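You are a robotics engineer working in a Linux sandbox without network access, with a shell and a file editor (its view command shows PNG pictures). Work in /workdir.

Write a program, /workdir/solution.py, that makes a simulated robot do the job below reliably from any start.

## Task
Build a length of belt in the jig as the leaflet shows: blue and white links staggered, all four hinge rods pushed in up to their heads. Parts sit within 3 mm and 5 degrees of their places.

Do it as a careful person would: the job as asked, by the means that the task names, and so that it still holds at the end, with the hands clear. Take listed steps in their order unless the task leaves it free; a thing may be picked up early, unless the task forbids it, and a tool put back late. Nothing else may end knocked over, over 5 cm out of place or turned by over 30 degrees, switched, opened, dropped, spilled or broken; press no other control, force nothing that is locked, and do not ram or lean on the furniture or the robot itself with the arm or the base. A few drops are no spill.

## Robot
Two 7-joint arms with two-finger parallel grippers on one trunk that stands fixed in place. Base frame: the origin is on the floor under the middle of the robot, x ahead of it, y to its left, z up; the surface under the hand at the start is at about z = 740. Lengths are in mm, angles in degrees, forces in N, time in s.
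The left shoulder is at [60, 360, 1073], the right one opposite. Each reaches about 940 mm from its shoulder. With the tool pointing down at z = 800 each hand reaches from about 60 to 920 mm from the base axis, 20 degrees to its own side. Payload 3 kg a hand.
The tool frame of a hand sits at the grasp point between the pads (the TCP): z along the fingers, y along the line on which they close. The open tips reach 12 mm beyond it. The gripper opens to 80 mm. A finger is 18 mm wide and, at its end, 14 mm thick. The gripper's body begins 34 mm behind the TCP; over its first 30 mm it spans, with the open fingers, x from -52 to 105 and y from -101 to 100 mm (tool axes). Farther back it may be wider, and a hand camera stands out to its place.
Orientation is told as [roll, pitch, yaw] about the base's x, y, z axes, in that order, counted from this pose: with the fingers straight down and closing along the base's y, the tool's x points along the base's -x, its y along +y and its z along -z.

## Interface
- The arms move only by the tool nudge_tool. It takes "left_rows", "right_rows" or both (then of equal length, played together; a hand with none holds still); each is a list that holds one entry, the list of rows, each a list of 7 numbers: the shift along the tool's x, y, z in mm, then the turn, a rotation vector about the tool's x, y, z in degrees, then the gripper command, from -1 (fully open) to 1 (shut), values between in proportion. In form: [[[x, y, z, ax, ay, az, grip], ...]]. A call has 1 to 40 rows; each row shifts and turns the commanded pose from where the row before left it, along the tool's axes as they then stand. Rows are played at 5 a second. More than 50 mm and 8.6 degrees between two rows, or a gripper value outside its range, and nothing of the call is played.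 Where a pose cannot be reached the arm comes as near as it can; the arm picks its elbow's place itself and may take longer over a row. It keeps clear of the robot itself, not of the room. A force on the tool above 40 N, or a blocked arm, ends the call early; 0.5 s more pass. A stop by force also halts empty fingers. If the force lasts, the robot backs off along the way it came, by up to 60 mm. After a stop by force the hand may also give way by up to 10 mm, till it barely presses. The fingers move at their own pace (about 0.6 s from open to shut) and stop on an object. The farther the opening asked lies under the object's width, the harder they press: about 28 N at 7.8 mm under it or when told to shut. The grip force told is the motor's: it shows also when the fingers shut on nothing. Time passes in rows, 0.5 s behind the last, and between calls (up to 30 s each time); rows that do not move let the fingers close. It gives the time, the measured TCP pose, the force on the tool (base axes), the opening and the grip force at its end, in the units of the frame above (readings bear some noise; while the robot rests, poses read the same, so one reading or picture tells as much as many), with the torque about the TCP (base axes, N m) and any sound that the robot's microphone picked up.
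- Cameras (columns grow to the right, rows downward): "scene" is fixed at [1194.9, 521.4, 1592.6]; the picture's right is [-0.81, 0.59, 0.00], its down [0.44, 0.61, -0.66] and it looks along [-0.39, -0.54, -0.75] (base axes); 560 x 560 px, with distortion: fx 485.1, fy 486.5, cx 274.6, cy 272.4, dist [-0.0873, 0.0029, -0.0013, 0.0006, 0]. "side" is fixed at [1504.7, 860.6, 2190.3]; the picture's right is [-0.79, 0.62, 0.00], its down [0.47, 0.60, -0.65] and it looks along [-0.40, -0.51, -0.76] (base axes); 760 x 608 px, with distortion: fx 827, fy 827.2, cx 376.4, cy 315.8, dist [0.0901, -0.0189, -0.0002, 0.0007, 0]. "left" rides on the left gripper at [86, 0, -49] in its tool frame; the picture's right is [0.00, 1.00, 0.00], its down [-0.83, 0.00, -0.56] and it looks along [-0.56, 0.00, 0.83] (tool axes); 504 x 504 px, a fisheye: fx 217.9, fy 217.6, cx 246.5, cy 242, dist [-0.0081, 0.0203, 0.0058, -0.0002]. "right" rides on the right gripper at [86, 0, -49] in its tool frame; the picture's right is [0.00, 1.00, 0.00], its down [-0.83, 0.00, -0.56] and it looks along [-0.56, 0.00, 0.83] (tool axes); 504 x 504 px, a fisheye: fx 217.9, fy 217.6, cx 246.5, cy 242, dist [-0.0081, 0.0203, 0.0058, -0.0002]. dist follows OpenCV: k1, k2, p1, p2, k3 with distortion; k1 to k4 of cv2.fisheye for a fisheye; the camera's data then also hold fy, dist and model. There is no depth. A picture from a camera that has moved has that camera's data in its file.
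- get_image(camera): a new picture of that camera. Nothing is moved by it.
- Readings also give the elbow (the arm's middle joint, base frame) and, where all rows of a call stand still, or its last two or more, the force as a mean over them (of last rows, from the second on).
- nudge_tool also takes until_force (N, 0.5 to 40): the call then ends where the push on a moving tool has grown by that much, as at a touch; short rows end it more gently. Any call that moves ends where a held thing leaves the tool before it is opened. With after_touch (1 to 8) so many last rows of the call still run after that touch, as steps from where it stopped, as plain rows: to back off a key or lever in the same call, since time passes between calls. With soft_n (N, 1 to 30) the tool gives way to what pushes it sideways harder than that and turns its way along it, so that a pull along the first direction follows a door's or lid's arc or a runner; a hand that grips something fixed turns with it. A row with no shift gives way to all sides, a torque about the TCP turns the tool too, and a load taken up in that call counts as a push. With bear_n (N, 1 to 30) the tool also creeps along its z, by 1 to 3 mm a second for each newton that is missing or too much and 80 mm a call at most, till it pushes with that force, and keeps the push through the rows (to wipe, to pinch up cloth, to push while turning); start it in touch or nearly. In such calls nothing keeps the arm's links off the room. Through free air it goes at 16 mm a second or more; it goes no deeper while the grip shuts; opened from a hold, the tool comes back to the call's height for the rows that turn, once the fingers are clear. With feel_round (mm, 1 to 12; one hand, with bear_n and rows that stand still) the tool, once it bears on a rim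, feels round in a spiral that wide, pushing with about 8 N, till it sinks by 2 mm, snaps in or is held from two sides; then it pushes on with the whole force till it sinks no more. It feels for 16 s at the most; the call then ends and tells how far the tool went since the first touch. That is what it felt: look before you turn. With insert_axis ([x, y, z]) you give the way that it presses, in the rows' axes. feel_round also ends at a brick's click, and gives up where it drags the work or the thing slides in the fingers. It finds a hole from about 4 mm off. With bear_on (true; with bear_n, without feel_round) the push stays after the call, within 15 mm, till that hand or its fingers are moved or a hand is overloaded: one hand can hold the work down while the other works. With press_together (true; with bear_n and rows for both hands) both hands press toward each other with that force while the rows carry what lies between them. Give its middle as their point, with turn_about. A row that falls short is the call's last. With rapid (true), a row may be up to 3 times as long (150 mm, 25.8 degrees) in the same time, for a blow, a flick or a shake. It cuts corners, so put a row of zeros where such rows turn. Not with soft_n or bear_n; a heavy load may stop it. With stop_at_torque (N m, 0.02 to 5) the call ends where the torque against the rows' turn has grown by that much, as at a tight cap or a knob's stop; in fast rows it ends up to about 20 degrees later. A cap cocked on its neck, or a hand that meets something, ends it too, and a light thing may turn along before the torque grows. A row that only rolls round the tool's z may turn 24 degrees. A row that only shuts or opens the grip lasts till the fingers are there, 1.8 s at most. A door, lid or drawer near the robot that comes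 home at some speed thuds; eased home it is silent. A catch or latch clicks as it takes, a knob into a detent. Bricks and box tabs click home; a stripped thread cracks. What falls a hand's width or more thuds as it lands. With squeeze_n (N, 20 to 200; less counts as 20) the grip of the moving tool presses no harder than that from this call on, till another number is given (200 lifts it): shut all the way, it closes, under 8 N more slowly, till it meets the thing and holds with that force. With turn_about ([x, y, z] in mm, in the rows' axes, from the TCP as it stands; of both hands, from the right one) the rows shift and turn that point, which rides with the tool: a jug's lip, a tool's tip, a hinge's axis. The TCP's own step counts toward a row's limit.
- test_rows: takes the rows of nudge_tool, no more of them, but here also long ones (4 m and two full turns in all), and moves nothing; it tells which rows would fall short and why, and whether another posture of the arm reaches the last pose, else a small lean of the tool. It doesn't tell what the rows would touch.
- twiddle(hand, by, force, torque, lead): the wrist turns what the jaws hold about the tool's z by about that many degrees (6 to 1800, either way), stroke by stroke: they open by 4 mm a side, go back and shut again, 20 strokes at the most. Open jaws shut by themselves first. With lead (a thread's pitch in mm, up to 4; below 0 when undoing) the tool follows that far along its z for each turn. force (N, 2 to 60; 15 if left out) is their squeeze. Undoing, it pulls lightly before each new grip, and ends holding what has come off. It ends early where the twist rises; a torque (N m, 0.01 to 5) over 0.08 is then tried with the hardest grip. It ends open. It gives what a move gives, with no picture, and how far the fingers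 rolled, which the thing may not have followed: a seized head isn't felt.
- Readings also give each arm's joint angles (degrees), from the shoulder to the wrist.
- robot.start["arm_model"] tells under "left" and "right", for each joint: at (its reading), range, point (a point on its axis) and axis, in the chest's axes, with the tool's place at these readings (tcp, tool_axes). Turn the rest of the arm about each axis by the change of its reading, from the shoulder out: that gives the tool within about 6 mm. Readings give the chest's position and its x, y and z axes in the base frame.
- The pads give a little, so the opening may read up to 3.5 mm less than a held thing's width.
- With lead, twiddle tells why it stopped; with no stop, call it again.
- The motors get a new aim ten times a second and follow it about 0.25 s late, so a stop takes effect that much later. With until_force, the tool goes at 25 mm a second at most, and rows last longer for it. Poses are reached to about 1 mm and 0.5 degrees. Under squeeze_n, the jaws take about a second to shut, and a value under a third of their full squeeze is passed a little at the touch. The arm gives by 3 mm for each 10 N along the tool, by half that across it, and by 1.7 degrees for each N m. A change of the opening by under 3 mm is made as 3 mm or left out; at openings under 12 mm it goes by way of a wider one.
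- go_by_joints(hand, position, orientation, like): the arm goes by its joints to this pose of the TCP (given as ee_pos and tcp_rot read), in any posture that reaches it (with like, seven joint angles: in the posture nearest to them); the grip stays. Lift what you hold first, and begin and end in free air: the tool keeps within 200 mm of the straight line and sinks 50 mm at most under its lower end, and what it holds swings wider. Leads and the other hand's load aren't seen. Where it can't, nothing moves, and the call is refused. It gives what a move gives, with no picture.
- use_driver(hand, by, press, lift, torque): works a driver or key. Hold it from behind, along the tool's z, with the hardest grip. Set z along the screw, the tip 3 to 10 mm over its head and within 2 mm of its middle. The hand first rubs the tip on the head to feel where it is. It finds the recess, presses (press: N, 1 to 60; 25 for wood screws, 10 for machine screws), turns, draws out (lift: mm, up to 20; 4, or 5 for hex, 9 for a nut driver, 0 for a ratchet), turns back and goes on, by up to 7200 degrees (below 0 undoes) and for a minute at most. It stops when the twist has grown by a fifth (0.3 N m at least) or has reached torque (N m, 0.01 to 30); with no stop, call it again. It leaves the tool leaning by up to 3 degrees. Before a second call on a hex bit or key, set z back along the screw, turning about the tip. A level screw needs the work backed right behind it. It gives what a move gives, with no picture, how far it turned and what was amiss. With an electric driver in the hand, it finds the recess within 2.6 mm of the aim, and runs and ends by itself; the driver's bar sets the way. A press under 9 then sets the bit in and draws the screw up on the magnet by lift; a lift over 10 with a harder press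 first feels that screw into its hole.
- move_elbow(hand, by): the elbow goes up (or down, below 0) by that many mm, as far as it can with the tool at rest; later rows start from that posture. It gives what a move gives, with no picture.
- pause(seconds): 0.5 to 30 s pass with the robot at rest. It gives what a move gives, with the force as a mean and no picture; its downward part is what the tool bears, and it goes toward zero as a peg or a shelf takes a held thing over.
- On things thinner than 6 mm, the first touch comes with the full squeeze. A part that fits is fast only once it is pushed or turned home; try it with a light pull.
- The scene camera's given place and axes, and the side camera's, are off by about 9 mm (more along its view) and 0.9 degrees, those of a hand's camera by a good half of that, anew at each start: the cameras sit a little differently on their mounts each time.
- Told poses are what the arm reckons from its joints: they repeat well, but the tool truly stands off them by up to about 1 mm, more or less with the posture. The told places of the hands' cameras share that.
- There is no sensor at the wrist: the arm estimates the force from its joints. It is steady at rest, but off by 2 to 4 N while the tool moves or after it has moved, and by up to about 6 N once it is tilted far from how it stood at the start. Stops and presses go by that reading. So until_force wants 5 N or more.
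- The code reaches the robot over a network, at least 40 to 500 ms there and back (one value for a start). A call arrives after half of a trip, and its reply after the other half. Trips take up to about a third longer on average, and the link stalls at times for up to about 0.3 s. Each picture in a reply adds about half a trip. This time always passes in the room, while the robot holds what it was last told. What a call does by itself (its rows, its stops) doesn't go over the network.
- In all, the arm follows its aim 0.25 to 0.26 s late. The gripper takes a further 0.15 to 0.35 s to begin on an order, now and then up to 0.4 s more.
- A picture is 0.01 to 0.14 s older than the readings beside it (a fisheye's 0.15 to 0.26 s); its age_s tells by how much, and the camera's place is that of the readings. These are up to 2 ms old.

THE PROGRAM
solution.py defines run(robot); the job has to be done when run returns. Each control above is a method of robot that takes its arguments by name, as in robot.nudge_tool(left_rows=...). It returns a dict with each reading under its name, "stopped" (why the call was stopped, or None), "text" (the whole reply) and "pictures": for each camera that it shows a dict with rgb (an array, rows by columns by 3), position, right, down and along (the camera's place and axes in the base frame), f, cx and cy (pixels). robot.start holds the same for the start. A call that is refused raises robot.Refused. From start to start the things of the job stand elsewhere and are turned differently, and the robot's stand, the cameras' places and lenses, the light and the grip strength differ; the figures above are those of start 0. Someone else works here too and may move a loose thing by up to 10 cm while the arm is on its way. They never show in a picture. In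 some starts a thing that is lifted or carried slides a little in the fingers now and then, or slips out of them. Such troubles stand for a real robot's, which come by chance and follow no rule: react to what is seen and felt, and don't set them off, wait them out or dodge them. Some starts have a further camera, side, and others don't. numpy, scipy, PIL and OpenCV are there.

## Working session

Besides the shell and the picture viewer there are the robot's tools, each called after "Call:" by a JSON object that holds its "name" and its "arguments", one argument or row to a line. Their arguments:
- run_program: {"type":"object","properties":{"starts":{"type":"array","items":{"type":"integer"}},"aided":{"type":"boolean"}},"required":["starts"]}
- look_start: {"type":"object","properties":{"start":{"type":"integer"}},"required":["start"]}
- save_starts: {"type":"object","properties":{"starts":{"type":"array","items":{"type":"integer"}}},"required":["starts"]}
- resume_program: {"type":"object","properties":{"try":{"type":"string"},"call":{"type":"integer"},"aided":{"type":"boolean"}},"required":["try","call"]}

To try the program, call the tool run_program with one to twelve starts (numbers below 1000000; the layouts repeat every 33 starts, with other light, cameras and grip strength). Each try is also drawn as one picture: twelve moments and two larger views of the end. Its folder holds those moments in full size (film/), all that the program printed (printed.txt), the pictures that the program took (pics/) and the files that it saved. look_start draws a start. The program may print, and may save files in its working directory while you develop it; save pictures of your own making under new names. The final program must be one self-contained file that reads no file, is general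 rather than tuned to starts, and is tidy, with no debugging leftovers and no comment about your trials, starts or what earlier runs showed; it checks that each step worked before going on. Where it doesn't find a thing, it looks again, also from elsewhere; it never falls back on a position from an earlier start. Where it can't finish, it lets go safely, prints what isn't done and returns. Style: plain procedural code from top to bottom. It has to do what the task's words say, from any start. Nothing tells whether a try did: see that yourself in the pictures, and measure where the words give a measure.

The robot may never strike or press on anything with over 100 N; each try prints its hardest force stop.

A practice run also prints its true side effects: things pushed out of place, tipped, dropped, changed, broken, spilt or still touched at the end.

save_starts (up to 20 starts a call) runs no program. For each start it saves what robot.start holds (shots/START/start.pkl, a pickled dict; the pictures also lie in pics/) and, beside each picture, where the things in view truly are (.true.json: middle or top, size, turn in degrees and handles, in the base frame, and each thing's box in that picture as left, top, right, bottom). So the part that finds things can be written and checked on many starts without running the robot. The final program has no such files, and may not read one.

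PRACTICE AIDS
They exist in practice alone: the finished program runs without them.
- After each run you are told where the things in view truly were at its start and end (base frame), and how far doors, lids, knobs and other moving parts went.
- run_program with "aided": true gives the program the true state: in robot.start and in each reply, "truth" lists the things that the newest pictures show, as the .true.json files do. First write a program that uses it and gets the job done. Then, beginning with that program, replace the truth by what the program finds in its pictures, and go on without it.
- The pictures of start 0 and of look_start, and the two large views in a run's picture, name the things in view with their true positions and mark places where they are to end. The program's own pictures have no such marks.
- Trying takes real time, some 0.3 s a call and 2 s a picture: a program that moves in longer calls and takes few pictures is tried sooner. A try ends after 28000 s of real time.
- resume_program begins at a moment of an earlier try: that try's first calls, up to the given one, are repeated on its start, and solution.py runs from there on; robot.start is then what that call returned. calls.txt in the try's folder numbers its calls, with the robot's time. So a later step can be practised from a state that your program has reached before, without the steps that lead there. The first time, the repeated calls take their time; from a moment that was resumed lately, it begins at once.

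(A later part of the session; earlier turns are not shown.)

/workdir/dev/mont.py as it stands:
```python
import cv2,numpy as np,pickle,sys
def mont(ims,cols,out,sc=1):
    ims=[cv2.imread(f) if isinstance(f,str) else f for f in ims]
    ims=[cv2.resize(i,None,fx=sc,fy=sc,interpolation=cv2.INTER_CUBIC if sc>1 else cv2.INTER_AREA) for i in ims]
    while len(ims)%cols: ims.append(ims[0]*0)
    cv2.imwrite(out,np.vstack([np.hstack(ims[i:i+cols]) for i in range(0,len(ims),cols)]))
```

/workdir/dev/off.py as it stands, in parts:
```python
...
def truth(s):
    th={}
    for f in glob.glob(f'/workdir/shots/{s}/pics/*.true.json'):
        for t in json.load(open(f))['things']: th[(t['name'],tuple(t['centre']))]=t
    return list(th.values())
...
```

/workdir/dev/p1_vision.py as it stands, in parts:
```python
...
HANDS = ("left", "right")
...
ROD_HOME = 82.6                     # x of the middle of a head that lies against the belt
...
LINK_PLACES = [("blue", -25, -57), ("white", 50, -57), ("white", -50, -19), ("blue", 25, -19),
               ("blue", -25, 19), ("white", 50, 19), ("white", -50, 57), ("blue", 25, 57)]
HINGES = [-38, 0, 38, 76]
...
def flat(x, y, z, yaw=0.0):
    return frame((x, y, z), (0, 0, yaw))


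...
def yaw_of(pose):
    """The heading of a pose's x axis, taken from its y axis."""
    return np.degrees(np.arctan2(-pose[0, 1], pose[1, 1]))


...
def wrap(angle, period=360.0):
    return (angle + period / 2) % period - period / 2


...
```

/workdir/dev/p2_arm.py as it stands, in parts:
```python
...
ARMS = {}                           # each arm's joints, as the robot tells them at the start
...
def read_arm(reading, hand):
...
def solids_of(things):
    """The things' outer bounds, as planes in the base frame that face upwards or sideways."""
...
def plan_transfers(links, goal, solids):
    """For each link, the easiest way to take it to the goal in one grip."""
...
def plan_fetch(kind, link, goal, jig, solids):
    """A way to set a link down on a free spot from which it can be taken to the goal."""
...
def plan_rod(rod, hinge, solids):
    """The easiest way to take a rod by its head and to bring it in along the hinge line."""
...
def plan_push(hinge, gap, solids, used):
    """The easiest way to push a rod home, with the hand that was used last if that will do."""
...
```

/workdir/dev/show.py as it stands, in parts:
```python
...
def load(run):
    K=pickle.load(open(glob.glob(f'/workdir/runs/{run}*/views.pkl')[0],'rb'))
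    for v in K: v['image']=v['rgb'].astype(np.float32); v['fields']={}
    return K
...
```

```bash
cd /workdir/dev; cat p3_robot.py
```

```text
# ---------------------------------------------------------------- moving the hands

LOW_THINGS = np.array([[0, 0, 1, -TABLE - 28]])     # a part may lie anywhere on the bench


def measured(cell, hand):
    pose = frame(cell.reading[hand + "_ee_pos"])
    pose[:3, :3] = Rotation.from_euler("xyz", cell.reading[hand + "_tcp_rot"], degrees=True).as_matrix()
    return pose @ DOWN


def apart(a, b):
    """The distance between two poses; a degree counts as a millimetre."""
    return max(norm(a[:3, 3] - b[:3, 3]), norm(turn_of(inv(a) @ b)))


def play(cell, hand, poses, still=2, **limits):
    """Takes the hand through the poses, one a row; tells whether nothing stopped it."""
    poses = np.array([cell.aim[hand], *poses])
    rows = [[*step[:3, 3], *turn_of(step)] for step in inv(poses[:-1]) @ poses[1:]] + [[0] * 6] * still
    rows = [[float(value) for value in row] + [1 - cell.opening[hand] / 40] for row in rows]
    for first in range(0, len(rows), 40):
        cell.reading = cell.robot.nudge_tool(**{hand + "_rows": [rows[first:first + 40]]}, **limits)
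        if cell.reading["stopped"] or "out of reach" in cell.reading["text"]:
            log(cell, hand, "STOP", (cell.reading["stopped"] or "out of reach")[:60], measured(cell, hand)[:3, 3], poses[-1][:3, 3], cell.reading[hand + "_wrist_force"])  #DBG
        if cell.reading["stopped"]:
            cell.aim[hand] = measured(cell, hand)
            return False
    cell.aim[hand] = poses[-1]
    if "out of reach" in cell.reading["text"] and apart(poses[-1], measured(cell, hand)) > 3:
        cell.aim[hand] = measured(cell, hand)
    return True


def line(cell, hand, goal, step):
    return poses_between(np.array([coordinates(hand, cell.aim[hand]), coordinates(hand, goal)]), step)[1:]


def move(cell, hand, goal, step=15, still=2):
    return play(cell, hand, line(cell, hand, goal, step), still)


def creep(cell, hand, goal, force=8, step=3):
    """A slow, straight move that ends at a touch; gives the distance that is left."""
    play(cell, hand, line(cell, hand, goal, step), 1, until_force=force)
    return norm(goal[:3, 3] - measured(cell, hand)[:3, 3])


def settle(cell, hand, goal, tolerance=0.3):
    """Brings the measured pose onto the goal, against the friction of the joints."""
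    move(cell, hand, goal)
    for repeat in range(5):
        now = measured(cell, hand)
        if not tolerance < apart(now, goal) < 4:
            break
        move(cell, hand, cell.aim[hand] @ frame(0.8 * (inv(now) @ goal)[:3, 3], 0.8 * turn_of(inv(now) @ goal)), still=1)
    log(cell, hand, "settled", repeat, measured(cell, hand)[:3, 3] - goal[:3, 3], turn_of(measured(cell, hand) @ inv(goal)))  #DBG


def set_fingers(cell, hand, opening):
    """Opens or shuts the fingers; gives the opening that they come to."""
    cell.opening[hand] = opening
    play(cell, hand, [], 4)
    return cell.reading[hand + "_opening"]


def holding(cell, hand):
    return cell.opening[hand] == 0 and cell.reading[hand + "_opening"] > 2.5


def swing_of(cell, hand):
    """How far the elbow stands turned outwards from where it usually goes."""
    joints = posture((hand, 0), measured(cell, hand)[None])
    crook = np.array(cell.reading[hand + "_elbow"]) - shoulder_of(hand)
    return np.degrees(np.arctan2(crook @ joints.aside[0], crook @ joints.up[0])) - joints.swivel[0]


def set_swing(cell, arm):
    """Raises or lowers the elbow towards the swing that the plan counts on."""
    hand = arm[0]
    now = swing_of(cell, hand)
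    if abs(now - arm[1]) > 14 and lift_needed(arm, cell.aim[hand][None], solids_of(fixtures(cell)))[0] < 0:
        wanted, present = (posture((hand, swing), cell.aim[hand][None]) for swing in (arm[1], now))
        rise = wanted.elbow[0, 2] - present.elbow[0, 2]
        if wanted.swivel[0] * present.swivel[0] < 0:
            rise = 100
        if abs(rise) > 4:
            cell.reading = cell.robot.move_elbow(hand=hand, by=float(rise))
            cell.aim[hand] = measured(cell, hand)
            log(cell, hand, "ELBOW", now, arm[1], rise, swing_of(cell, hand))  #DBG


def fixtures(cell):
    """What stays where it is: the jig, the belt so far, the leaflet and the rod rest."""
    belt = [(LINK_PLACES[k][0], cell.jig @ flat(*LINK_PLACES[k][1:], 0)) for k in cell.laid]
    return [("jig", cell.jig), ("leaflet", cell.leaflet)] + belt + cell.rests


def obstacles(cell, but=None):
    return solids_of(fixtures(cell) + [(part.kind, part.pose) for part in cell.loose if part is not but])


def travel(cell, arm, goal, load=None):
    """Brings the hand, with the part that it holds, to the goal or as low over it as is clear."""
    hand = arm[0]
    other = HANDS[hand == "left"]
    if apart(cell.aim[other], parking(other)) > 20 and apart(goal, parking(hand)) > 1:
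        travel(cell, (other, 0), parking(other))
    half = cell.opening[hand] / 2 + 17
    carried = [box(-10, 10, -half, half, -10, 12)]
    if load:
        carried.append(place(inv(load.grip), UNDERSIDES[load.kind]))
    solids = obstacles(cell, load) + [LOW_THINGS]
    poses = route((hand, swing_of(cell, hand)), cell.aim[hand], goal, solids, carried)
    log(cell, hand, "travel", goal[:3, 3], yaw_of(goal), "rows", len(poses), "top", poses[:, 2, 3].max(), "swing", swing_of(cell, hand))  #DBG
    if not play(cell, hand, [*line(cell, hand, poses[0], 12), *poses]):
        return False
    set_swing(cell, arm)
    lift = max(lift_needed((hand, swing_of(cell, hand)), goal[None], solids, carried)[0], 0)
    return cell.aim[hand][2, 3] < goal[2, 3] + lift + 2 or move(cell, hand, raised(goal, lift))


def parking(hand):
    return tool_at(430, 500 * SIDE[hand], TABLE + 330, -15 * SIDE[hand])


def rise(cell, hand, height):
    return move(cell, hand, raised(cell.aim[hand], height), 8)


# ---------------------------------------------------------------- looking

def camera_pose(picture):
    pose = frame(picture["position"])
    pose[:3, :3] = Rotation.from_matrix(np.array([picture[key] for key in ("right", "down", "along")]).T).as_matrix()
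    return pose


def view_of(cell, hand, picture):
    tool = measured(cell, hand)
    return dict(picture, image=picture["rgb"].astype(np.float32), hand=hand, tool=tool, eye=tool @ cell.mount[hand],
                gripper=gripper_planes(cell.reading[hand + "_opening"]), fields={})


def look(cell, hand):
    view = view_of(cell, hand, cell.robot.get_image(camera=hand)["pictures"][hand])
    keep(cell, view)  #DBG
    return view


def screens(cell, but=None):
    """The fixed things that may hide a part."""
    return [(kind, pose) for kind, pose in fixtures(cell) if kind in SHAPES and (but is None or apart(pose, but) > 10)]


def jig_in(cell, view, others=()):
    """The jig's pose as this picture shows it, and the quality of the fit."""
    others = screens(cell, cell.jig) + list(others)
    return max((fit([view], "jig", raised(cell.jig, height), (2, 2, 1.5, 0.2, 0.2, 0.4), others)
                for height in (0, -1.5, 1.5)), key=lambda entry: entry[1])


def calibrate(cell, views, doubt):
    """Finds how the cameras sit on the hands and where the jig is, from pictures of the jig."""
    sightings, others = [], [("leaflet", cell.leaflet)]
    for view in views:
        pose, quality = max((best_fit([view], "jig", [raised(cell.jig, height)], 1.5 * doubt, others, (5, 5, 5, 1, 1, 2))
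                             for height in np.linspace(-doubt, doubt, 9)), key=lambda entry: entry[1])
        pose, quality = fit([view], "jig", pose, (5, 5, 5, 1, 1, 2), others)
        shown = in_sight(view, place(pose, SHAPES["jig"]["points"]), others).mean()
        log(cell, view["hand"], "sighting", pose[:3, 3], quality, shown)  #DBG
        if quality > 0.4 and shown > 0.6:
            sightings.append((view, inv(view["eye"]) @ pose))

    def unpack(values):
        mounts = {hand: cell.told_mount[hand] @ frame(*values[6 * k:6 * k + 6].reshape(2, 3)) for k, hand in enumerate(HANDS)}
        return mounts, flat(values[12], values[13], TABLE + JIG_HEIGHT, values[14])

    def errors(values):
        mounts, jig = unpack(values)
        terms = [values[:12] / np.tile((5, 5, 5, 0.5, 0.5, 0.5), 2)]
        for view, seen in sightings:
            miss, far = inv(jig) @ view["tool"] @ mounts[view["hand"]] @ seen, (norm(seen[:3, 3]) / 300) ** 2
            terms += [miss[:3, 3] / (0.4 + 0.5 * far), turn_of(miss) / (0.12 + 0.12 * far)]
        return np.concatenate(terms)

    start = np.r_[np.zeros(12), cell.jig[:2, 3], yaw_of(cell.jig)]
    solution = least_squares(errors, start, loss="soft_l1")
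    cell.mount, cell.jig = unpack(solution.x)
    log(cell, "", "calibrated", solution.x, "rms", np.sqrt(np.mean(solution.fun[12:] ** 2)))  #DBG
    for view in views:
        view["eye"] = view["tool"] @ cell.mount[view["hand"]]


def vantage(cell, hand, point, height, twist=-40):
    """A pose within reach from which the hand's camera sees the point from about this height."""
    heading = np.degrees(np.arctan2(*(point - shoulder_of(hand))[1::-1]))
    towards = np.r_[unit((shoulder_of(hand) - point)[:2]), 0]
    choices = list(itertools.product((0, 20, -20, 40, -40), (0, 15), (0, 25, 50, 80, 120, 180), (0, 50, 120, 200)))
    poses = np.array([frame(point + back * towards + (0, 0, up)) @ tool_at(0, 0, 0, heading + SIDE[hand] * twist + turn, pitch)
                      @ frame((0.65 * height - 86, 0, 49 - height)) for turn, pitch, back, up in choices])
    costs = strain((hand, 0), poses) + abs(np.array(choices)) @ (0.5, 0.5, 0.6, 1)
    costs += 4 * np.maximum(lift_needed((hand, 0), poses, obstacles(cell), [box(-10, 10, -57, 57, 0, 12)]) + 30, 0)
    return poses[costs.argmin()]


def look_at(cell, hand, point, height, twist=-40):
    cell.opening[hand] = 80
    travel(cell, (hand, 0), vantage(cell, hand, point, height, twist))
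    return look(cell, hand)


def overview(cell, hand, x, y, yaw):
    """A picture from high over the bench, where nothing is in the hand's way."""
    cell.opening[hand] = 80
    goal = tool_at(x, SIDE[hand] * y, TABLE + 325, SIDE[hand] * yaw)
    if cell.leaflet is None:
        move(cell, hand, goal, 40)
    else:
        travel(cell, (hand, 0), goal)
    return look(cell, hand)


OVERVIEWS = [(500, 290, 0), (770, 230, 0), (420, 180, -100), (640, 450, 0), (700, 170, -130), (400, 480, 60)]


def overlaps(a, b):
    """Whether two finds take up the same room, so that only one of them can be real."""
    cores = [place(part.pose, [(-x, 0, 0) for x in range(0, 160, 10)] if part.kind == "rod" else
                   [(x, 0, 7) for x in np.linspace(-1, 1, 7) * (12.5 * CELLS[part.kind] - 15)]) for part in (a, b)]
    return norm((cores[0][:, None] - cores[1])[..., :2], axis=2).min() < (14 if "rod" in (a.kind, b.kind) else 32)


def take_stock(cell, views, kinds=("blue", "rod", "white")):
    """Adds the loose parts that these pictures show to those that are known."""
    for kind in kinds:
        finds = []
        for view in views:
            others = screens(cell)
            found = find_rods(view, others) if kind == "rod" else find_links(view, kind, TABLE, others)
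            finds += [(quality - norm(pose[:3, 3] - view["eye"][:3, 3]) / 2000, pose) for pose, quality in found]
        for score, pose in sorted(finds, key=lambda find: -find[0]):
            part = SimpleNamespace(kind=kind, pose=pose, score=score, misses=0)
            if room_at(solids_of(fixtures(cell)[:2]), pose[:3, 3] + (0, 0, 3)) > 3 and not any(overlaps(part, known) for known in cell.loose):
                cell.loose.append(part)
                log(cell, "", "found", kind, pose[:3, 3], yaw_of(pose), score)  #DBG


def lacking(cell):
    """The kinds of part of which fewer are known than are still needed."""
    needed = [kind for k, (kind, _, _) in enumerate(LINK_PLACES) if k not in cell.laid] + ["rod"] * (4 - len(cell.hinged))
    return [kind for kind in ("blue", "rod", "white") if sum(part.kind == kind for part in cell.loose) < needed.count(kind)]


def survey(cell, overviews=OVERVIEWS):
    """Looks over the bench, from one place after another, till no part is lacking."""
    for hand in HANDS:
        for x, y, yaw in overviews[:2]:
            if lacking(cell):
                take_stock(cell, [overview(cell, hand, x, y, yaw)], lacking(cell))
    if lacking(cell) and overviews[2:]:
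        survey(cell, overviews[2:])


def get_bearings(cell):
    """Finds the jig and the leaflet, calibrates the cameras and finds the parts; tells whether the jig was found."""
    views = [view_of(cell, hand, cell.reading["pictures"][hand]) for hand in HANDS]
    for hand in HANDS:
        rise(cell, hand, max(TABLE + 325 - cell.aim[hand][2, 3], 0))
    for count, (x, y, yaw) in enumerate(OVERVIEWS):
        views += [overview(cell, hand, x, y, yaw) for hand in HANDS]
        jig, quality = find_jig(views) if count else (None, 0)
        if quality > 0.4:
            break
    else:
        return False
    cell.jig = flat(*jig[:2, 3], TABLE + JIG_HEIGHT, yaw_of(jig))
    cell.leaflet, score = find_leaflet(views, cell.jig)
    log(cell, "", "jig", jig[:3, 3], yaw_of(jig), quality, "leaflet", cell.leaflet[:3, 3], yaw_of(cell.leaflet), score)  #DBG
    close = [look_at(cell, hand, cell.jig[:3, 3], 150, twist) for hand in HANDS for twist in (60, -40, -140)]
    for doubt in (16, 4):
        calibrate(cell, views + close, doubt)
    cell.leaflet, score = find_leaflet(views, cell.jig)
    log(cell, "", "leaflet", cell.leaflet[:3, 3], yaw_of(cell.leaflet), score)  #DBG
    take_stock(cell, views[2:] + close[1::3])
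    survey(cell, OVERVIEWS[2:])
    cell.rests = [("rest", part.pose) for part in cell.loose if part.kind == "rod"]
    return True
```

```bash
cd /workdir/dev; cat p4_task.py; cat p9_debug.py
```

```text
# ---------------------------------------------------------------- handling the parts

def forget(cell, part):
    cell.loose = [other for other in cell.loose if other is not part]


def find_again(cell, hand, part):
    """Looks for a part that is not where it was: first nearby, then all over the bench."""
    log(cell, hand, "FIND AGAIN", part.kind, part.pose[:3, 3])  #DBG
    forget(cell, part)
    for height, twist in ((190, -40), (260, -130)):
        if part.kind in lacking(cell):
            take_stock(cell, [look_at(cell, hand, np.r_[part.pose[:2, 3], TABLE], height, twist)], [part.kind])
    survey(cell)


def close_fit(cell, view, part):
    """The pose of a loose part in a close picture, and the quality of the fit."""
    others = screens(cell) + [(other.kind, other.pose) for other in cell.loose if other is not part and other.kind != "rod"]
    poses = [part.pose @ flat(0, 0, 0, turn) for turn in (0, -4, 4, -8, 8)]
    if part.kind == "rod":
        return best_fit([view], "rod", poses, 12, others, ROLLING)
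    return best_fit([view], part.kind, poses, 28, others)


def pick_up(cell, part, plan):
    """Looks at the part from just above it and grips it; tells whether the hand holds it."""
    hand = plan.arm[0]
    cell.opening[hand] = max(plan.opening, 44)
    if not travel(cell, plan.arm, raised(plan.start @ plan.grip, 45)):
        return False
    view = look(cell, hand)
    pose, quality = close_fit(cell, view, part)
    mark(cell, view, part.kind, pose)  #DBG
    log(cell, hand, "close", part.kind, pose[:3, 3], yaw_of(pose), "moved", apart(pose, part.pose), quality)  #DBG
    if quality < 0.5:
        find_again(cell, hand, part)
        return False
    tool, shifted, part.pose = pose @ inv(part.pose) @ plan.start @ plan.grip, apart(pose, part.pose), pose
    if shifted > 10:
        return False
    cell.opening[hand] = plan.opening
    move(cell, hand, raised(tool, 19))
    left = creep(cell, hand, tool)
    opening = set_fingers(cell, hand, 0) if left < 3.5 else 0
    log(cell, hand, "gripped", left, opening, cell.reading[hand + "_grasp_force"], measured(cell, hand)[:3, 3] - tool[:3, 3], cell.reading[hand + "_wrist_force"])  #DBG
    if opening > 2.5:
        part.grip = plan.hold
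        return True
    part.misses += 1
    set_fingers(cell, hand, plan.opening)
    rise(cell, hand, 40)
    return False


def lost(cell, hand, part):
    """Tells whether the part has left the fingers; if so, it is looked for."""
    if holding(cell, hand):
        return False
    part.pose = measured(cell, hand) @ inv(part.grip)
    log(cell, hand, "LOST", part.kind, part.pose[:3, 3], place(inv(cell.jig), part.pose[:3, 3]))  #DBG
    rise(cell, hand, 40)
    find_again(cell, hand, part)
    return True


def carry(cell, arm, part, goal):
    """Carries the held part to the goal, or as low over it as is clear; tells whether it is still held."""
    for repeat in range(3):
        if travel(cell, arm, goal @ part.grip, part) or not holding(cell, arm[0]):
            break
    return not lost(cell, arm[0], part)


def link_in_hand(cell, view, part):
    """Measures how the link sits in the fingers; gives the quality of the fit."""
    pose = view["tool"] @ inv(part.grip)
    best = fit([view], part.kind, pose, (3, 1.5, 2, 1.5, 3, 1.5))
    if best[1] < 0.6:
        pivot = flat(0, 0, 21)
        poses = [pose @ pivot @ frame((0, 0, -sag), (0, tip, 0)) @ inv(pivot) for tip in range(-24, 25, 4) for sag in (0, 4)]
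        best = max(best, best_fit([view], part.kind, poses, 14, (), LOOSE, 5), key=lambda entry: entry[1])
    mark(cell, view, part.kind, best[0])  #DBG
    log(cell, view["hand"], "in hand", (inv(pose) @ best[0])[:3, 3], turn_of(inv(pose) @ best[0]), best[1])  #DBG
    if best[1] > 0.4:
        part.grip = inv(best[0]) @ view["tool"]
    return best[1]


def let_go(cell, hand, opening):
    set_fingers(cell, hand, opening)
    rise(cell, hand, 45)


def set_down(cell, arm, part, spot):
    """Sets a held link down on the bench."""
    hand = arm[0]
    if not carry(cell, (hand, 0), part, raised(spot, 36)):
        return
    link_in_hand(cell, look(cell, hand), part)
    move(cell, hand, raised(spot, 8) @ part.grip, 8)
    creep(cell, hand, raised(spot, -1) @ part.grip)
    if not lost(cell, hand, part):
        part.pose = spot
        let_go(cell, hand, 30 + cell.reading[hand + "_opening"])


def seat_error(cell, view, k, jig):
    """How far the link at place k lies from it, as a pose, and the quality of the fit."""
    kind, x, y = LINK_PLACES[k]
    goal = jig @ flat(x, y, 0)
    pose, quality = fit([view], kind, goal, (2, 2, 2, 2, 2, 2), screens(cell, goal))
    mark(cell, view, kind, pose)  #DBG
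    return inv(goal) @ pose, quality


def lay_link(cell, arm, part, k, end):
    """Lowers the held link into place k, steering by the link and the jig in one picture."""
    hand, spot = arm[0], inv(cell.jig) @ end
    if not carry(cell, arm, part, raised(end, 36)):
        return
    for attempt in range(7):
        view = look(cell, hand)
        quality = link_in_hand(cell, view, part)
        jig, jig_quality = jig_in(cell, view, [(part.kind, view["tool"] @ inv(part.grip))])
        mark(cell, view, "jig", jig)  #DBG
        goal = (jig if jig_quality > 0.3 else cell.jig) @ spot
        off = apart(view["tool"], raised(goal, 18) @ part.grip)
        log(cell, hand, "over jig", k, (inv(cell.jig) @ jig)[:3, 3], turn_of(inv(cell.jig) @ jig), jig_quality, "link at", (inv(goal) @ view["tool"] @ inv(part.grip))[:3, 3], turn_of(inv(goal) @ view["tool"] @ inv(part.grip)))  #DBG
        if quality < 0.4:
            break
        if off > 6:
            move(cell, hand, raised(goal, max(view["tool"][2, 3] - (goal @ part.grip)[2, 3], 18)) @ part.grip, still=0)
        settle(cell, hand, raised(goal, 18) @ part.grip)
        if lost(cell, hand, part):
            return
        if off > 2:
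            continue
        creep(cell, hand, raised(cell.aim[hand], -18.6), 7, 2)
        height = measured(cell, hand)[2, 3] - (goal @ part.grip)[2, 3]
        log(cell, hand, "lowered", height, (inv(goal) @ measured(cell, hand) @ inv(part.grip))[:3, 3], cell.reading[hand + "_wrist_force"])  #DBG
        if height < 2:
            let_go(cell, hand, 18)
            forget(cell, part)
            cell.laid.append(k)
            view = look(cell, hand)
            error, quality = seat_error(cell, view, k, jig_in(cell, view)[0])
            log(cell, hand, "LAID", k, error[:3, 3], turn_of(error), quality)  #DBG
            return
        move(cell, hand, raised(goal, 18) @ part.grip, 5)
    part.misses += 1
    set_down(cell, arm, part, np.array(part.pose))


def choose_link(cell, k):
    """The link to handle next and its plan: one that lies awkwardly is brought nearer first."""
    kind, x, y = LINK_PLACES[k]
    goal, solids = cell.jig @ flat(x, y, 0), obstacles(cell)
    links = [part for part in cell.loose if part.kind in CELLS]
    for part in links:
        if plan_transfers([part.pose], part.pose, solids)[0].cost > 140:
            plan = plan_fetch(part.kind, part.pose, cell.jig, cell.jig, obstacles(cell, part))
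            if plan.cost < np.inf:
                return part, plan
    links = [part for part in links if part.kind == kind]
    *plans, ideal = plan_transfers([part.pose for part in links] + [goal], goal, solids)
    choices = sorted(zip(links, plans), key=lambda choice: choice[1].cost + 30 * choice[0].misses - 20 * choice[0].score)
    for part, plan in choices:
        if plan.cost > ideal.cost + 50:
            plan = cheapest([plan, plan_fetch(kind, part.pose, goal, cell.jig, obstacles(cell, part))])
        if plan.cost < np.inf:
            return part, plan
    return None, None


def lay_rows(cell):
    """Lays the links in the leaflet's order; tells whether all are in."""
    for attempt in range(20):
        open_places = [k for k in range(len(LINK_PLACES)) if k not in cell.laid]
        if not open_places:
            return True
        part, plan = choose_link(cell, open_places[0])
        if part is None:
            cell.loose = []
            survey(cell)
            continue
        log(cell, plan.arm[0], "PLAN", open_places[0], part.kind, part.pose[:3, 3], "swing", plan.arm[1], "cost", plan.cost, turn_of(plan.grip @ DOWN), plan.grip[0, 3], "to", plan.end[:3, 3])  #DBG
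        if pick_up(cell, part, plan):
            if plan.end[2, 3] > TABLE + JIG_HEIGHT / 2:
                lay_link(cell, plan.arm, part, open_places[0], plan.end)
            else:
                set_down(cell, plan.arm, part, plan.end)
    return False


def rod_in_hand(cell, view, part):
    """Measures how the rod sits in the fingers; gives the quality of the fit."""
    pose = view["tool"] @ inv(part.grip)
    poses = [pose @ frame((0, 0, 0), (0, tip, 0)) for tip in np.arange(-8, 8.1, 1)]
    found, quality = best_fit([view], "rod", poses, 2, (), (2, 1, 2, 0.01, 3, 0.7), 5)
    mark(cell, view, "rod", found)  #DBG
    log(cell, view["hand"], "rod in hand", (inv(pose) @ found)[:3, 3], turn_of(inv(pose) @ found), quality)  #DBG
    if quality > 0.4:
        part.grip = inv(found) @ view["tool"]
    return quality


def thread_rod(cell, plan, part, hinge):
    """Pushes the held rod along the hinge line till the fingers come to the jig; tells whether it is in."""
    hand = plan.arm[0]
    rolled = frame(turn=(plan.roll - np.degrees(np.arctan2(part.grip[2, 1], -part.grip[1, 1])), 0, 0))
    if not carry(cell, plan.arm, part, hinge @ flat(ROD_TIP + 14, 0, 0) @ rolled):
        return False
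    for gap in (14, 0):
        rod_in_hand(cell, look(cell, hand), part)
        settle(cell, hand, hinge @ flat(ROD_TIP + gap, 0, 0) @ rolled @ part.grip, 0.4)
    view = look(cell, hand)
    mark(cell, view, "rod", view["tool"] @ inv(part.grip))  #DBG
    for x in (130, 100, 70, 45, 20):
        left = creep(cell, hand, hinge @ flat(x, 0, 0) @ rolled @ part.grip, 15, 4)
        log(cell, hand, "threading", x, left, cell.reading[hand + "_wrist_force"], cell.reading[hand + "_wrist_torque"])  #DBG
        if left > 4:
            look(cell, hand)
            return False
    set_fingers(cell, hand, 24)
    move(cell, hand, frame(hinge[:3, 0] * 25) @ cell.aim[hand])
    forget(cell, part)
    return True


def push_home(cell, hinge, used):
    plan = plan_push(hinge, obstacles(cell), used)
    hand = plan.arm[0]
    cell.opening[hand] = 0
    travel(cell, plan.arm, hinge @ flat(30, 0, 0) @ plan.grip)
    move(cell, hand, hinge @ flat(30, 0, 0) @ plan.grip)
    left = creep(cell, hand, hinge @ flat(-5, 0, 0) @ plan.grip, 20, 2)
    log(cell, hand, "pushed", left - 5, cell.reading[hand + "_wrist_force"])  #DBG
    move(cell, hand, hinge @ flat(20, 0, 0) @ plan.grip)
    rise(cell, hand, 45)
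    look(cell, hand)


def insert_rods(cell):
    used = None
    for attempt in range(8):
        open_hinges = [y for y in HINGES if y not in cell.hinged]
        if not open_hinges:
            return True
        hinge, solids = cell.jig @ flat(ROD_HOME, open_hinges[0], 7), obstacles(cell)
        choices = [(part, plan_rod(part.pose, hinge, solids)) for part in cell.loose if part.kind == "rod"]
        part, plan = min(choices, key=lambda choice: choice[1].cost)
        log(cell, plan.arm[0], "PLAN ROD", open_hinges[0], part.pose[:3, 3], plan.cost, plan.roll, turn_of(plan.grip @ DOWN))  #DBG
        if pick_up(cell, part, plan):
            if thread_rod(cell, plan, part, hinge):
                push_home(cell, hinge, plan.arm[0])
                cell.hinged.append(open_hinges[0])
            elif holding(cell, plan.arm[0]):
                return False
    return False


def run(robot):
    cell = SimpleNamespace(robot=robot, reading=robot.start, jig=None, leaflet=None, loose=[], rests=[], laid=[], hinged=[])
    cell.aim = {hand: measured(cell, hand) for hand in HANDS}
    cell.opening = {hand: 80 for hand in HANDS}
    cell.told_mount = {hand: inv(cell.aim[hand]) @ camera_pose(robot.start["pictures"][hand]) for hand in HANDS}
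    cell.mount = dict(cell.told_mount)
    if get_bearings(cell) and lay_rows(cell) and insert_rods(cell):
        look_at(cell, "left", cell.jig[:3, 3], 150)
        for hand in HANDS:
            travel(cell, (hand, 0), parking(hand))


import pickle, time, traceback
KEPT = []
T0 = time.time()
LOG = open("log.txt", "w") if __name__ != "offline" else None
CALLS = []


class Spy:
    def __init__(self, robot):
        self.inner, self.start, self.Refused = robot, robot.start, robot.Refused

    def __getattr__(self, name):
        def call(**arguments):
            reply = getattr(self.inner, name)(**arguments)
            CALLS.append((name, arguments, {k: v for k, v in reply.items() if k != "pictures"}))
            for text in reply["text"].split("\n"):
                if any(word in text for word in ("leant", "thud", "blocked", "left the", "sound", "click", "knock")):
                    print(f"{reply['clock']:.0f}s call {len(CALLS)} NOTE", text[:200], file=LOG, flush=True)
            return reply
        return call


def log(cell, hand, *items):
    def show(v):
        if isinstance(v, (float, np.floating)): return f"{v:.2f}"
        if isinstance(v, np.ndarray): return "[" + " ".join(f"{x:.1f}" for x in v.ravel()) + "]"
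        return str(v)
    print(f"{cell.reading['clock']:.0f}s c{len(CALLS)} #{len(KEPT)} {hand[:1]}", *map(show, items), file=LOG, flush=True)


def keep(cell, view):
    view["number"] = len(KEPT)
    KEPT.append(dict({k: v for k, v in view.items() if k not in ("image", "fields")}, marks=[], laid=list(cell.laid), jig=cell.jig, leaflet=cell.leaflet, clock=cell.reading["clock"]))


def mark(cell, view, kind, pose):
    KEPT[view["number"]]["marks"].append((kind, pose))


inner_run = run


def run(robot):
    try:
        inner_run(Spy(robot))
    finally:
        print("real time", round(time.time() - T0), "cpu", round(time.process_time()))
        pickle.dump(KEPT, open("views.pkl", "wb"))
        pickle.dump(({k: v for k, v in robot.start.items() if k != "pictures"}, CALLS), open("calls.pkl", "wb"))
```

```bash
cd /workdir/dev; cat t_plan.py; echo ------; cat t_rod.py; echo ------; cat off.py; echo ------; cat show.py; echo -----; cat t_gbj.py; nproc; ls ../runs; ls ../shots/0 ../shots/0/pics
```

```text
from off import *
exec(open('p2_arm.py').read())
L=pickle.load(open('layouts.pkl','rb'))
def scene(s):
    T=truth(s); jig,leaf=L[s]; jig=flat(*jig[:2,3],770,yaw_of(jig))
    t=[t for t in T if 'leaflet' in t['name']]
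    if t:
        t=t[0]; yaw=t['yaw']+(180 if abs(wrap(t['yaw']-yaw_of(jig)))>90 else 0); leaf=flat(*t['centre'][:2],740,yaw)@flat(0,-96.5,0)
    links=[('blue' if 'long' in t['name'] else 'white',flat(*t['centre'][:2],740,t['yaw'])) for t in T if 'link' in t['name']]
    rods=[('rod',flat(*t['centre'],t['yaw'])@flat(74,0,0)) for t in T if t['name']=='hinge rod']
    return jig,leaf,links,rods
def ang(g): return round(-np.degrees(np.arctan2(g[:2,2]@g[:2,0]/norm(g[:2,0])*-1,-g[2,2])))
if __name__=='__main__':
  for s in map(int,sys.argv[1:]) if sys.argv[1:] else range(33):
    t0=time.time(); jig,leaf,links,rods=scene(s); fixed=[('jig',jig),('leaflet',leaf)]+rods+[('rest',p) for k,p in rods]; out=[]
    def fetch(i,goal):
        kind=links[i][0]; f=plan_fetch(kind,links[i][1],goal,jig,solids_of(fixed+links[:i]+links[i+1:]))
        if f.cost==np.inf: return 'FAIL'+str(np.round(links[i][1][:2,3]))
        links[i]=(kind,f.end)
        return f'F[{f.cost:.0f} {kind[0]}{f.arm[0][0]}{f.arm[1]} p{ang(f.grip)} o{f.grip[0,3]:.0f} s{yaw_of(f.grip):.0f} r{np.degrees(f.grip[2,1]):.0f} d{norm(f.end[:3,3]-f.start[:3,3]):.0f}]'
    for i,(k,p) in enumerate(links):
        if plan_transfers([p],p,solids_of(fixed+links))[0].cost>140: out.append(fetch(i,jig))
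    for kind,x,y in LINK_PLACES:
        goal=jig@flat(x,y,0); sol=solids_of(fixed+links); I=[i for i,(k,p) in enumerate(links) if k==kind]
        p,i=min(zip(plan_transfers([links[i][1] for i in I],goal,sol),I),key=lambda e:e[0].cost); txt=''
        if p.cost>plan_transfers([goal],goal,sol)[0].cost+50:
            txt=fetch(i,goal); p=plan_transfers([links[i][1]],goal,solids_of(fixed+links))[0]
        out.append(txt+((f'{p.arm[0][0]}{ang(p.grip)}:{p.cost:.0f}' if p.cost>35 or txt else '.') if p.cost<np.inf else 'X'))
        links.pop(i); fixed.append((kind,goal))
    out.append('|')
    for y in HINGES:
        hinge=jig@flat(ROD_HOME,y,7); sol=solids_of(fixed)
        ps=[plan_rod(p,hinge,sol) for k,p in rods]; i=int(np.argmin([p.cost for p in ps])); p=ps[i]; rods.pop(i)
        q=plan_push(hinge,sol,p.arm[0]); out.append(f'{p.arm[0][0]}{ang(p.grip)}r{p.roll}:{p.cost:.0f}/{q.arm[0][0]}{q.cost:.0f}' if p.cost>25 or q.cost>0 else '.')
    print(s,' '.join(out),f'{time.time()-t0:.0f}s')
------
from show import *
np.set_printoptions(precision=1,suppress=True,linewidth=200)
DOWN = np.diag([-1.0, 1, -1, 1])
def tool_at(x, y, z, yaw, pitch=0.0, roll=0.0): return flat(x, y, z, yaw) @ frame(turn=(roll, 0, 0)) @ frame(turn=(0, pitch, 0)) @ DOWN
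print(len(SHAPES['rod']['points']))
ims=[]
for run in ('010_start67','010_start68','010_start41','010_start36','009_start0','009_start6'):
    K=load(run); ns=[i for i,v in enumerate(K) if v['marks'] and v['marks'][0][0]=='rod' and v['marks'][0][1][2,3]>770]
    for i in ns[:2]+ns[9:11]:
        v=K[i]; old=v['marks'][0][1]; t=time.time()
        v['gripper']=gripper_planes(18); pose=v['tool']@inv(tool_at(1,0,4,180,-np.degrees(np.arcsin((inv(v['tool'])@old)[2,0]*-1))))
        pose=pose@frame((0,0,0),(0,1.2,0))
        p0,q0=fit([v],'rod',pose,(3,1,2,0.01,2,0.7))
        poses=[pose@frame((0,0,dz),(0,tip,0)) for dz in (-8,-4,0,4) for tip in np.arange(-8,8.1,1)]
        p,q=best_fit([v],'rod',poses,9,(),(3,1,3,0.01,3,0.7),8)
        g=inv(v['tool'])@p
        hinge=inv(v['jig'])@p
        print(run[4:],i,g[:3,3],place(g,(-156,0,0)),round(q,2),'| local',(inv(v['tool'])@p0)[:3,3],(place(inv(p)@p0,(-156,0,0))-(-156,0,0))[1:],round(q0,2))
        if i in (ns[0],ns[-1]): ims.append(crop(draw(v,[('rod',p)],4),v,4,place(p,(-40,0,0)),40))
mont(ims,6,'/workdir/v/s.png',.8)
------
import sys,pickle,json,glob,time
from p1_vision import *
from mont import mont
def toolpose(r,h):
    M=np.eye(4); M[:3,:3]=Rotation.from_euler('xyz',r[h+'_tcp_rot'],degrees=True).as_matrix()@np.diag([-1.,1,-1]); M[:3,3]=r[h+'_ee_pos']; return M
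def mkview(p,r,h):
    E=np.eye(4); E[:3,:3]=Rotation.from_matrix(np.array([p['right'],p['down'],p['along']]).T).as_matrix(); E[:3,3]=p['position']
    return dict(p,image=p['rgb'].astype(np.float32),eye=E,tool=toolpose(r,h),gripper=gripper_planes(r[h+'_opening']),fields={},hand=h)
def startviews(s):
    d=pickle.load(open(f'/workdir/shots/{s}/start.pkl','rb')); return [mkview(d['pictures'][h],d,h) for h in HANDS]
def truth(s):
    th={}
    for f in glob.glob(f'/workdir/shots/{s}/pics/*.true.json'):
        for t in json.load(open(f))['things']: th[(t['name'],tuple(t['centre']))]=t
    return list(th.values())
def draw(view,things,sc=2,others=()):
    img=cv2.resize(np.clip(view['image'],0,255).astype(np.uint8),None,fx=sc,fy=sc,interpolation=cv2.INTER_CUBIC)
    for kind,pose in things:
        i=visible_edges(view,kind,pose,others); uv=(pixels(view,place(inv(view['eye'])@pose,SHAPES[kind]['points'][i]))+.5)*sc-.5
        for u in uv: cv2.circle(img,(int(round(u[0]*16)),int(round(u[1]*16))),12,(255,0,0),-1,cv2.LINE_AA,4)
    return img[::-1,::-1,::-1].copy()
------
from off import *
def load(run):
    K=pickle.load(open(glob.glob(f'/workdir/runs/{run}*/views.pkl')[0],'rb'))
    for v in K: v['image']=v['rgb'].astype(np.float32); v['fields']={}
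    return K
def crop(img,v,sc,c=None,r=130):
    if c is None: return img
    u=pixels(v,place(inv(v['eye']),c)); x,y=(503-u[0])*sc,(503-u[1])*sc
    x=int(np.clip(x,r*sc,(504-r)*sc)); y=int(np.clip(y,r*sc,(504-r)*sc))
    return img[y-r*sc:y+r*sc,x-r*sc:x+r*sc]
if __name__=='__main__':
    K=load(sys.argv[1]); mode=sys.argv[2]; ims=[]
    for n in map(int,sys.argv[3:]):
        v=K[n-1]
        if mode=='raw': im=draw(v,[],1)
        elif mode=='full': im=draw(v,v['marks'],1)
        else: im=crop(draw(v,v['marks'] if mode=='zoom' else [],2),v,2,v['marks'][0][1][:3,3] if v['marks'] else v['tool'][:3,3])
        im=im.copy(); cv2.putText(im,str(n),(5,20),0,.7,(0,0,255),2); ims.append(im)
    mont(ims,min(3,len(ims)),'/workdir/v/s.png')
-----

def run(robot):
    r = robot.start
    for h in HANDS: ARMS[h] = read_arm(r, h)
    np.set_printoptions(precision=1, suppress=True, linewidth=200)
    h = "right"
    goals = [((600, -400, 1000, 0), 0), ((600, -400, 1000, 0), 25), ((600, -400, 1000, 0), 0), ((620, -400, 1000, 0), 0), ((620, -400, 830, 0), 0), ((720, -400, 830, 30), 0),
             ((520, -400, 830, -60), 0), ((520, -400, 830, 150), 0), ((800, -450, 830, 150, 20), 0), ((430, -500, 1070, 15), 0), ((700, -480, 790, 15), 0), ((500, -480, 790, 15), 0),
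             ((500, -700, 850, -40), 0), ((700, -100, 850, 40), 0)]
    for g, sw in goals:
        T = tool_at(*g)
        q, m = joints_for(h, T[None], sw)
        q0 = np.array(r[h + "_joint angles"]); t0 = r["clock"]
        F = chain(h, np.linspace(q0, q[0], 20))[0][:, :3, 3]
        try:
            r = robot.go_by_joints(hand=h, position=[float(v) for v in T[:3, 3]], orientation=[float(v) for v in Rotation.from_matrix((T @ DOWN)[:3, :3]).as_euler("xyz", degrees=True)], like=[float(v) for v in q[0]])
        except robot.Refused as e:
            print("refused", g, e); continue
        print(g, "dq", round(abs(q[0] - q0).max()), "len", round(norm(np.diff(F, axis=0), axis=1).sum()), "sink", round(min(F[0, 2], F[-1, 2]) - F[:, 2].min()), "t", round(r["clock"] - t0, 1), "err", np.array(r[h + "_ee_pos"]) - T[:3, 3], np.array(r[h + "_joint angles"]) - q[0], r["stopped"])
    print([t for t in r["text"].split("\n") if not t.startswith(("left_", "right_", "chest"))])
    r = robot.nudge_tool(right_rows=[[[0, 0, 0, 0, 0, 0, -1]] * 3]); print(r[h + "_ee_pos"])
    r = robot.nudge_tool(right_rows=[[[0, 0, 10, 0, 0, 0, -1]] * 3]); print(r[h + "_ee_pos"], r[h + "_joint angles"])
2
003_start4
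004_start4
005_start4
006_start33
006_start34
006_start35
007_start4
008_start6
009_start0
009_start6
010_start36
010_start40
010_start41
010_start49
010_start52
010_start60
010_start67
010_start68
011_start0
../shots/0:
pics
start.pkl

../shots/0/pics:
000_left.json
000_left.png
000_left.true.json
000_right.json
000_right.png
000_right.true.json
000_scene.json
000_scene.png
000_scene.true.json
000_side.json
000_side.png
000_side.true.json
```

```bash
cd /workdir/dev; cat > t_plan.py <<'E'
from off import *
exec(open('p2_arm.py').read())
L=pickle.load(open('layouts.pkl','rb'))
def scene(s):
    T=truth(s); jig,leaf=L[s]; jig=flat(*jig[:2,3],770,yaw_of(jig))
    d=pickle.load(open(f'/workdir/shots/{s}/start.pkl','rb'))
    for h in HANDS: ARMS[h]=read_arm(d,h)
    t=[t for t in T if 'leaflet' in t['name']]
    if t:
        t=t[0]; yaw=t['yaw']+(180 if abs(wrap(t['yaw']-yaw_of(jig)))>90 else 0); leaf=flat(*t['centre'][:2],740,yaw)@flat(0,-96.5,0)
    links=[('blue' if 'long' in t['name'] else 'white',flat(*t['centre'][:2],740,t['yaw'])) for t in T if 'link' in t['name']]
    rods=[('rod',flat(*t['centre'],t['yaw'])@flat(74,0,0)) for t in T if t['name']=='hinge rod']
    return jig,leaf,links,rods
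def ang(g): return round(-np.degrees(np.arctan2(g[:2,2]@g[:2,0]/norm(g[:2,0])*-1,-g[2,2])))
if __name__=='__main__':
  for s in map(int,sys.argv[1:]) if sys.argv[1:] else range(33):
    t0=time.time(); jig,leaf,links,rods=scene(s); fixed=[('jig',jig),('leaflet',leaf)]+rods+[('rest',p) for k,p in rods]; out=[]
    def fetch(i,goal):
        kind=links[i][0]; f=plan_fetch(kind,links[i][1],goal,jig,solids_of(fixed+links[:i]+links[i+1:]))
        if f.cost==np.inf: return 'FAIL'+str(np.round(links[i][1][:2,3]))
        links[i]=(kind,f.end)
        return f'F[{f.cost:.0f} {kind[0]}{f.hand[0]} p{ang(f.grip)} o{f.grip[0,3]:.0f} s{yaw_of(f.grip):.0f} r{np.degrees(f.grip[2,1]):.0f} d{norm(f.end[:3,3]-f.start[:3,3]):.0f}]'
    for i,(k,p) in enumerate(links):
        if plan_transfers([p],p,solids_of(fixed+links))[0].cost>140: out.append(fetch(i,jig))
    for kind,x,y in LINK_PLACES:
        goal=jig@flat(x,y,0); sol=solids_of(fixed+links); I=[i for i,(k,p) in enumerate(links) if k==kind]
        if not I: out.append('?'); continue
        p,i=min(zip(plan_transfers([links[i][1] for i in I],goal,sol),I),key=lambda e:e[0].cost); txt=''
        if p.cost>plan_transfers([goal],goal,sol)[0].cost+50:
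            txt=fetch(i,goal); p=plan_transfers([links[i][1]],goal,solids_of(fixed+links))[0]
        out.append(txt+((f'{p.hand[0]}{ang(p.grip)}:{p.cost:.0f}' if p.cost>35 or txt else '.') if p.cost<np.inf else 'X'))
        links.pop(i); fixed.append((kind,goal))
    out.append('|')
    for y in HINGES:
        hinge=jig@flat(ROD_HOME,y,7); sol=solids_of(fixed)
        ps=[plan_rod(p,hinge,sol) for k,p in rods]; i=int(np.argmin([p.cost for p in ps])); p=ps[i]; rods.pop(i)
        q=plan_push(hinge,20,sol,p.hand); out.append(f'{p.hand[0]}{ang(p.grip)}r{p.roll}:{p.cost:.0f}/{q.hand[0]}{q.cost:.0f}' if p.cost>25 or q.cost>0 else '.')
    print(s,' '.join(out),f'{time.time()-t0:.0f}s',flush=True)
E
export OMP_NUM_THREADS=1; (timeout 560 python3 t_plan.py $(seq 0 2 32) > /tmp/a.txt 2>&1 &  timeout 560 python3 t_plan.py $(seq 1 2 32) > /tmp/b.txt 2>&1; wait); cat /tmp/a.txt /tmp/b.txt | sort -n
```

```text
0 F[114 wr p-32 o0 s-55 r0 d90] F[58 bl p0 o0 s55 r0 d33] . . . . . . l17:36 . | . . . . 20s
1 F[82 wl p-15 o0 s55 r0 d216] . . . . . . . . | . . . . 16s
2 . . . . . . F[56 wr p15 o0 s-20 r0 d105]r0:17 r24:36 | . . . . 17s
3 F[97 br p0 o0 s-0 r10 d242] . . . . . . . r24:35 | . . l-14r0:32/l-16 l-8r0:78/l-16 16s
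4 . . . . . . . . | . . . . 13s
5 . . . . . . . . | . . . . 15s
6 . . . . . . . . | . . . . 11s
7 F[236 wl p43 o12 s70 r0 d166] . . . . . . F[77 wl p0 o0 s-20 r0 d193]l0:12 r-24:63 | . . . . 22s
8 . . . . . . . . | . . . . 9s
9 F[98 br p-15 o-37 s-0 r0 d347] . . . . . . . . | . . . l-14r0:29/l-16 12s
10 . . . . . . l17:35 . | . . . r-14r24:53/r-4 11s
11 . . . . . . . . | . . . . 12s
12 . . . . . . . . | . . . . 13s
13 . . . . . . . . | . . . . 9s
14 . . . . . . . . | . . . . 11s
15 . . . . . . . . | . . . r-14r18:51/r17 13s
16 F[187 wr p37 o12 s-55 r0 d316] . . . . . . r-24:57 . | . . . l-8r0:39/l-16 12s
17 F[100 br p-32 o-37 s-20 r0 d69] F[103 br p-32 o0 s55 r0 d101] . . . . . . . . | . . . . 16s
18 F[83 br p22 o37 s-0 r0 d213] . . . . . . . . | . . . l-14r0:29/l-16 15s
19 F[75 wr p-25 o0 s-38 r0 d62] . . . . . . l-24:73 F[39 bl p0 o0 s-0 r0 d208]r0:21 | . . . r-14r18:32/r-10 12s
20 F[55 bl p0 o0 s-38 r0 d175] . . . . . . . . | . . . . 16s
21 . . . . . . . . | . . . . 11s
22 F[77 wl p-32 o-12 s-0 r0 d129] . . . . . . . . | . . . . 17s
23 F[66 wr p32 o12 s-0 r0 d98] . . . . . . l-24:45 . | . . . . 17s
24 F[90 wr p-32 o0 s-38 r0 d88] . . . . . . . r-17:35 | . . . . 14s
25 F[58 bl p0 o0 s-38 r0 d112] F[90 wl p22 o0 s-55 r0 d61] . . . . . . . . | . . . . 20s
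26 F[80 wl p22 o0 s-38 r0 d49] . . . . . . . . | . . . . 16s
27 F[209 wl p27 o12 s-38 r10 d331] . . . . . . . . | . . . r-14r18:37/r13 10s
28 . . . . . . . . | . . . . 13s
29 . . . . . . . . | . . . . 13s
30 F[74 bl p22 o37 s-0 r0 d133] . . . . . . . . | . . . l-14r0:inf/r35 12s
31 F[59 bl p0 o0 s-38 r0 d229] . . . . . . r-24:42 . | . . . . 13s
32 . . . . . . . . | . . . . 14s
```

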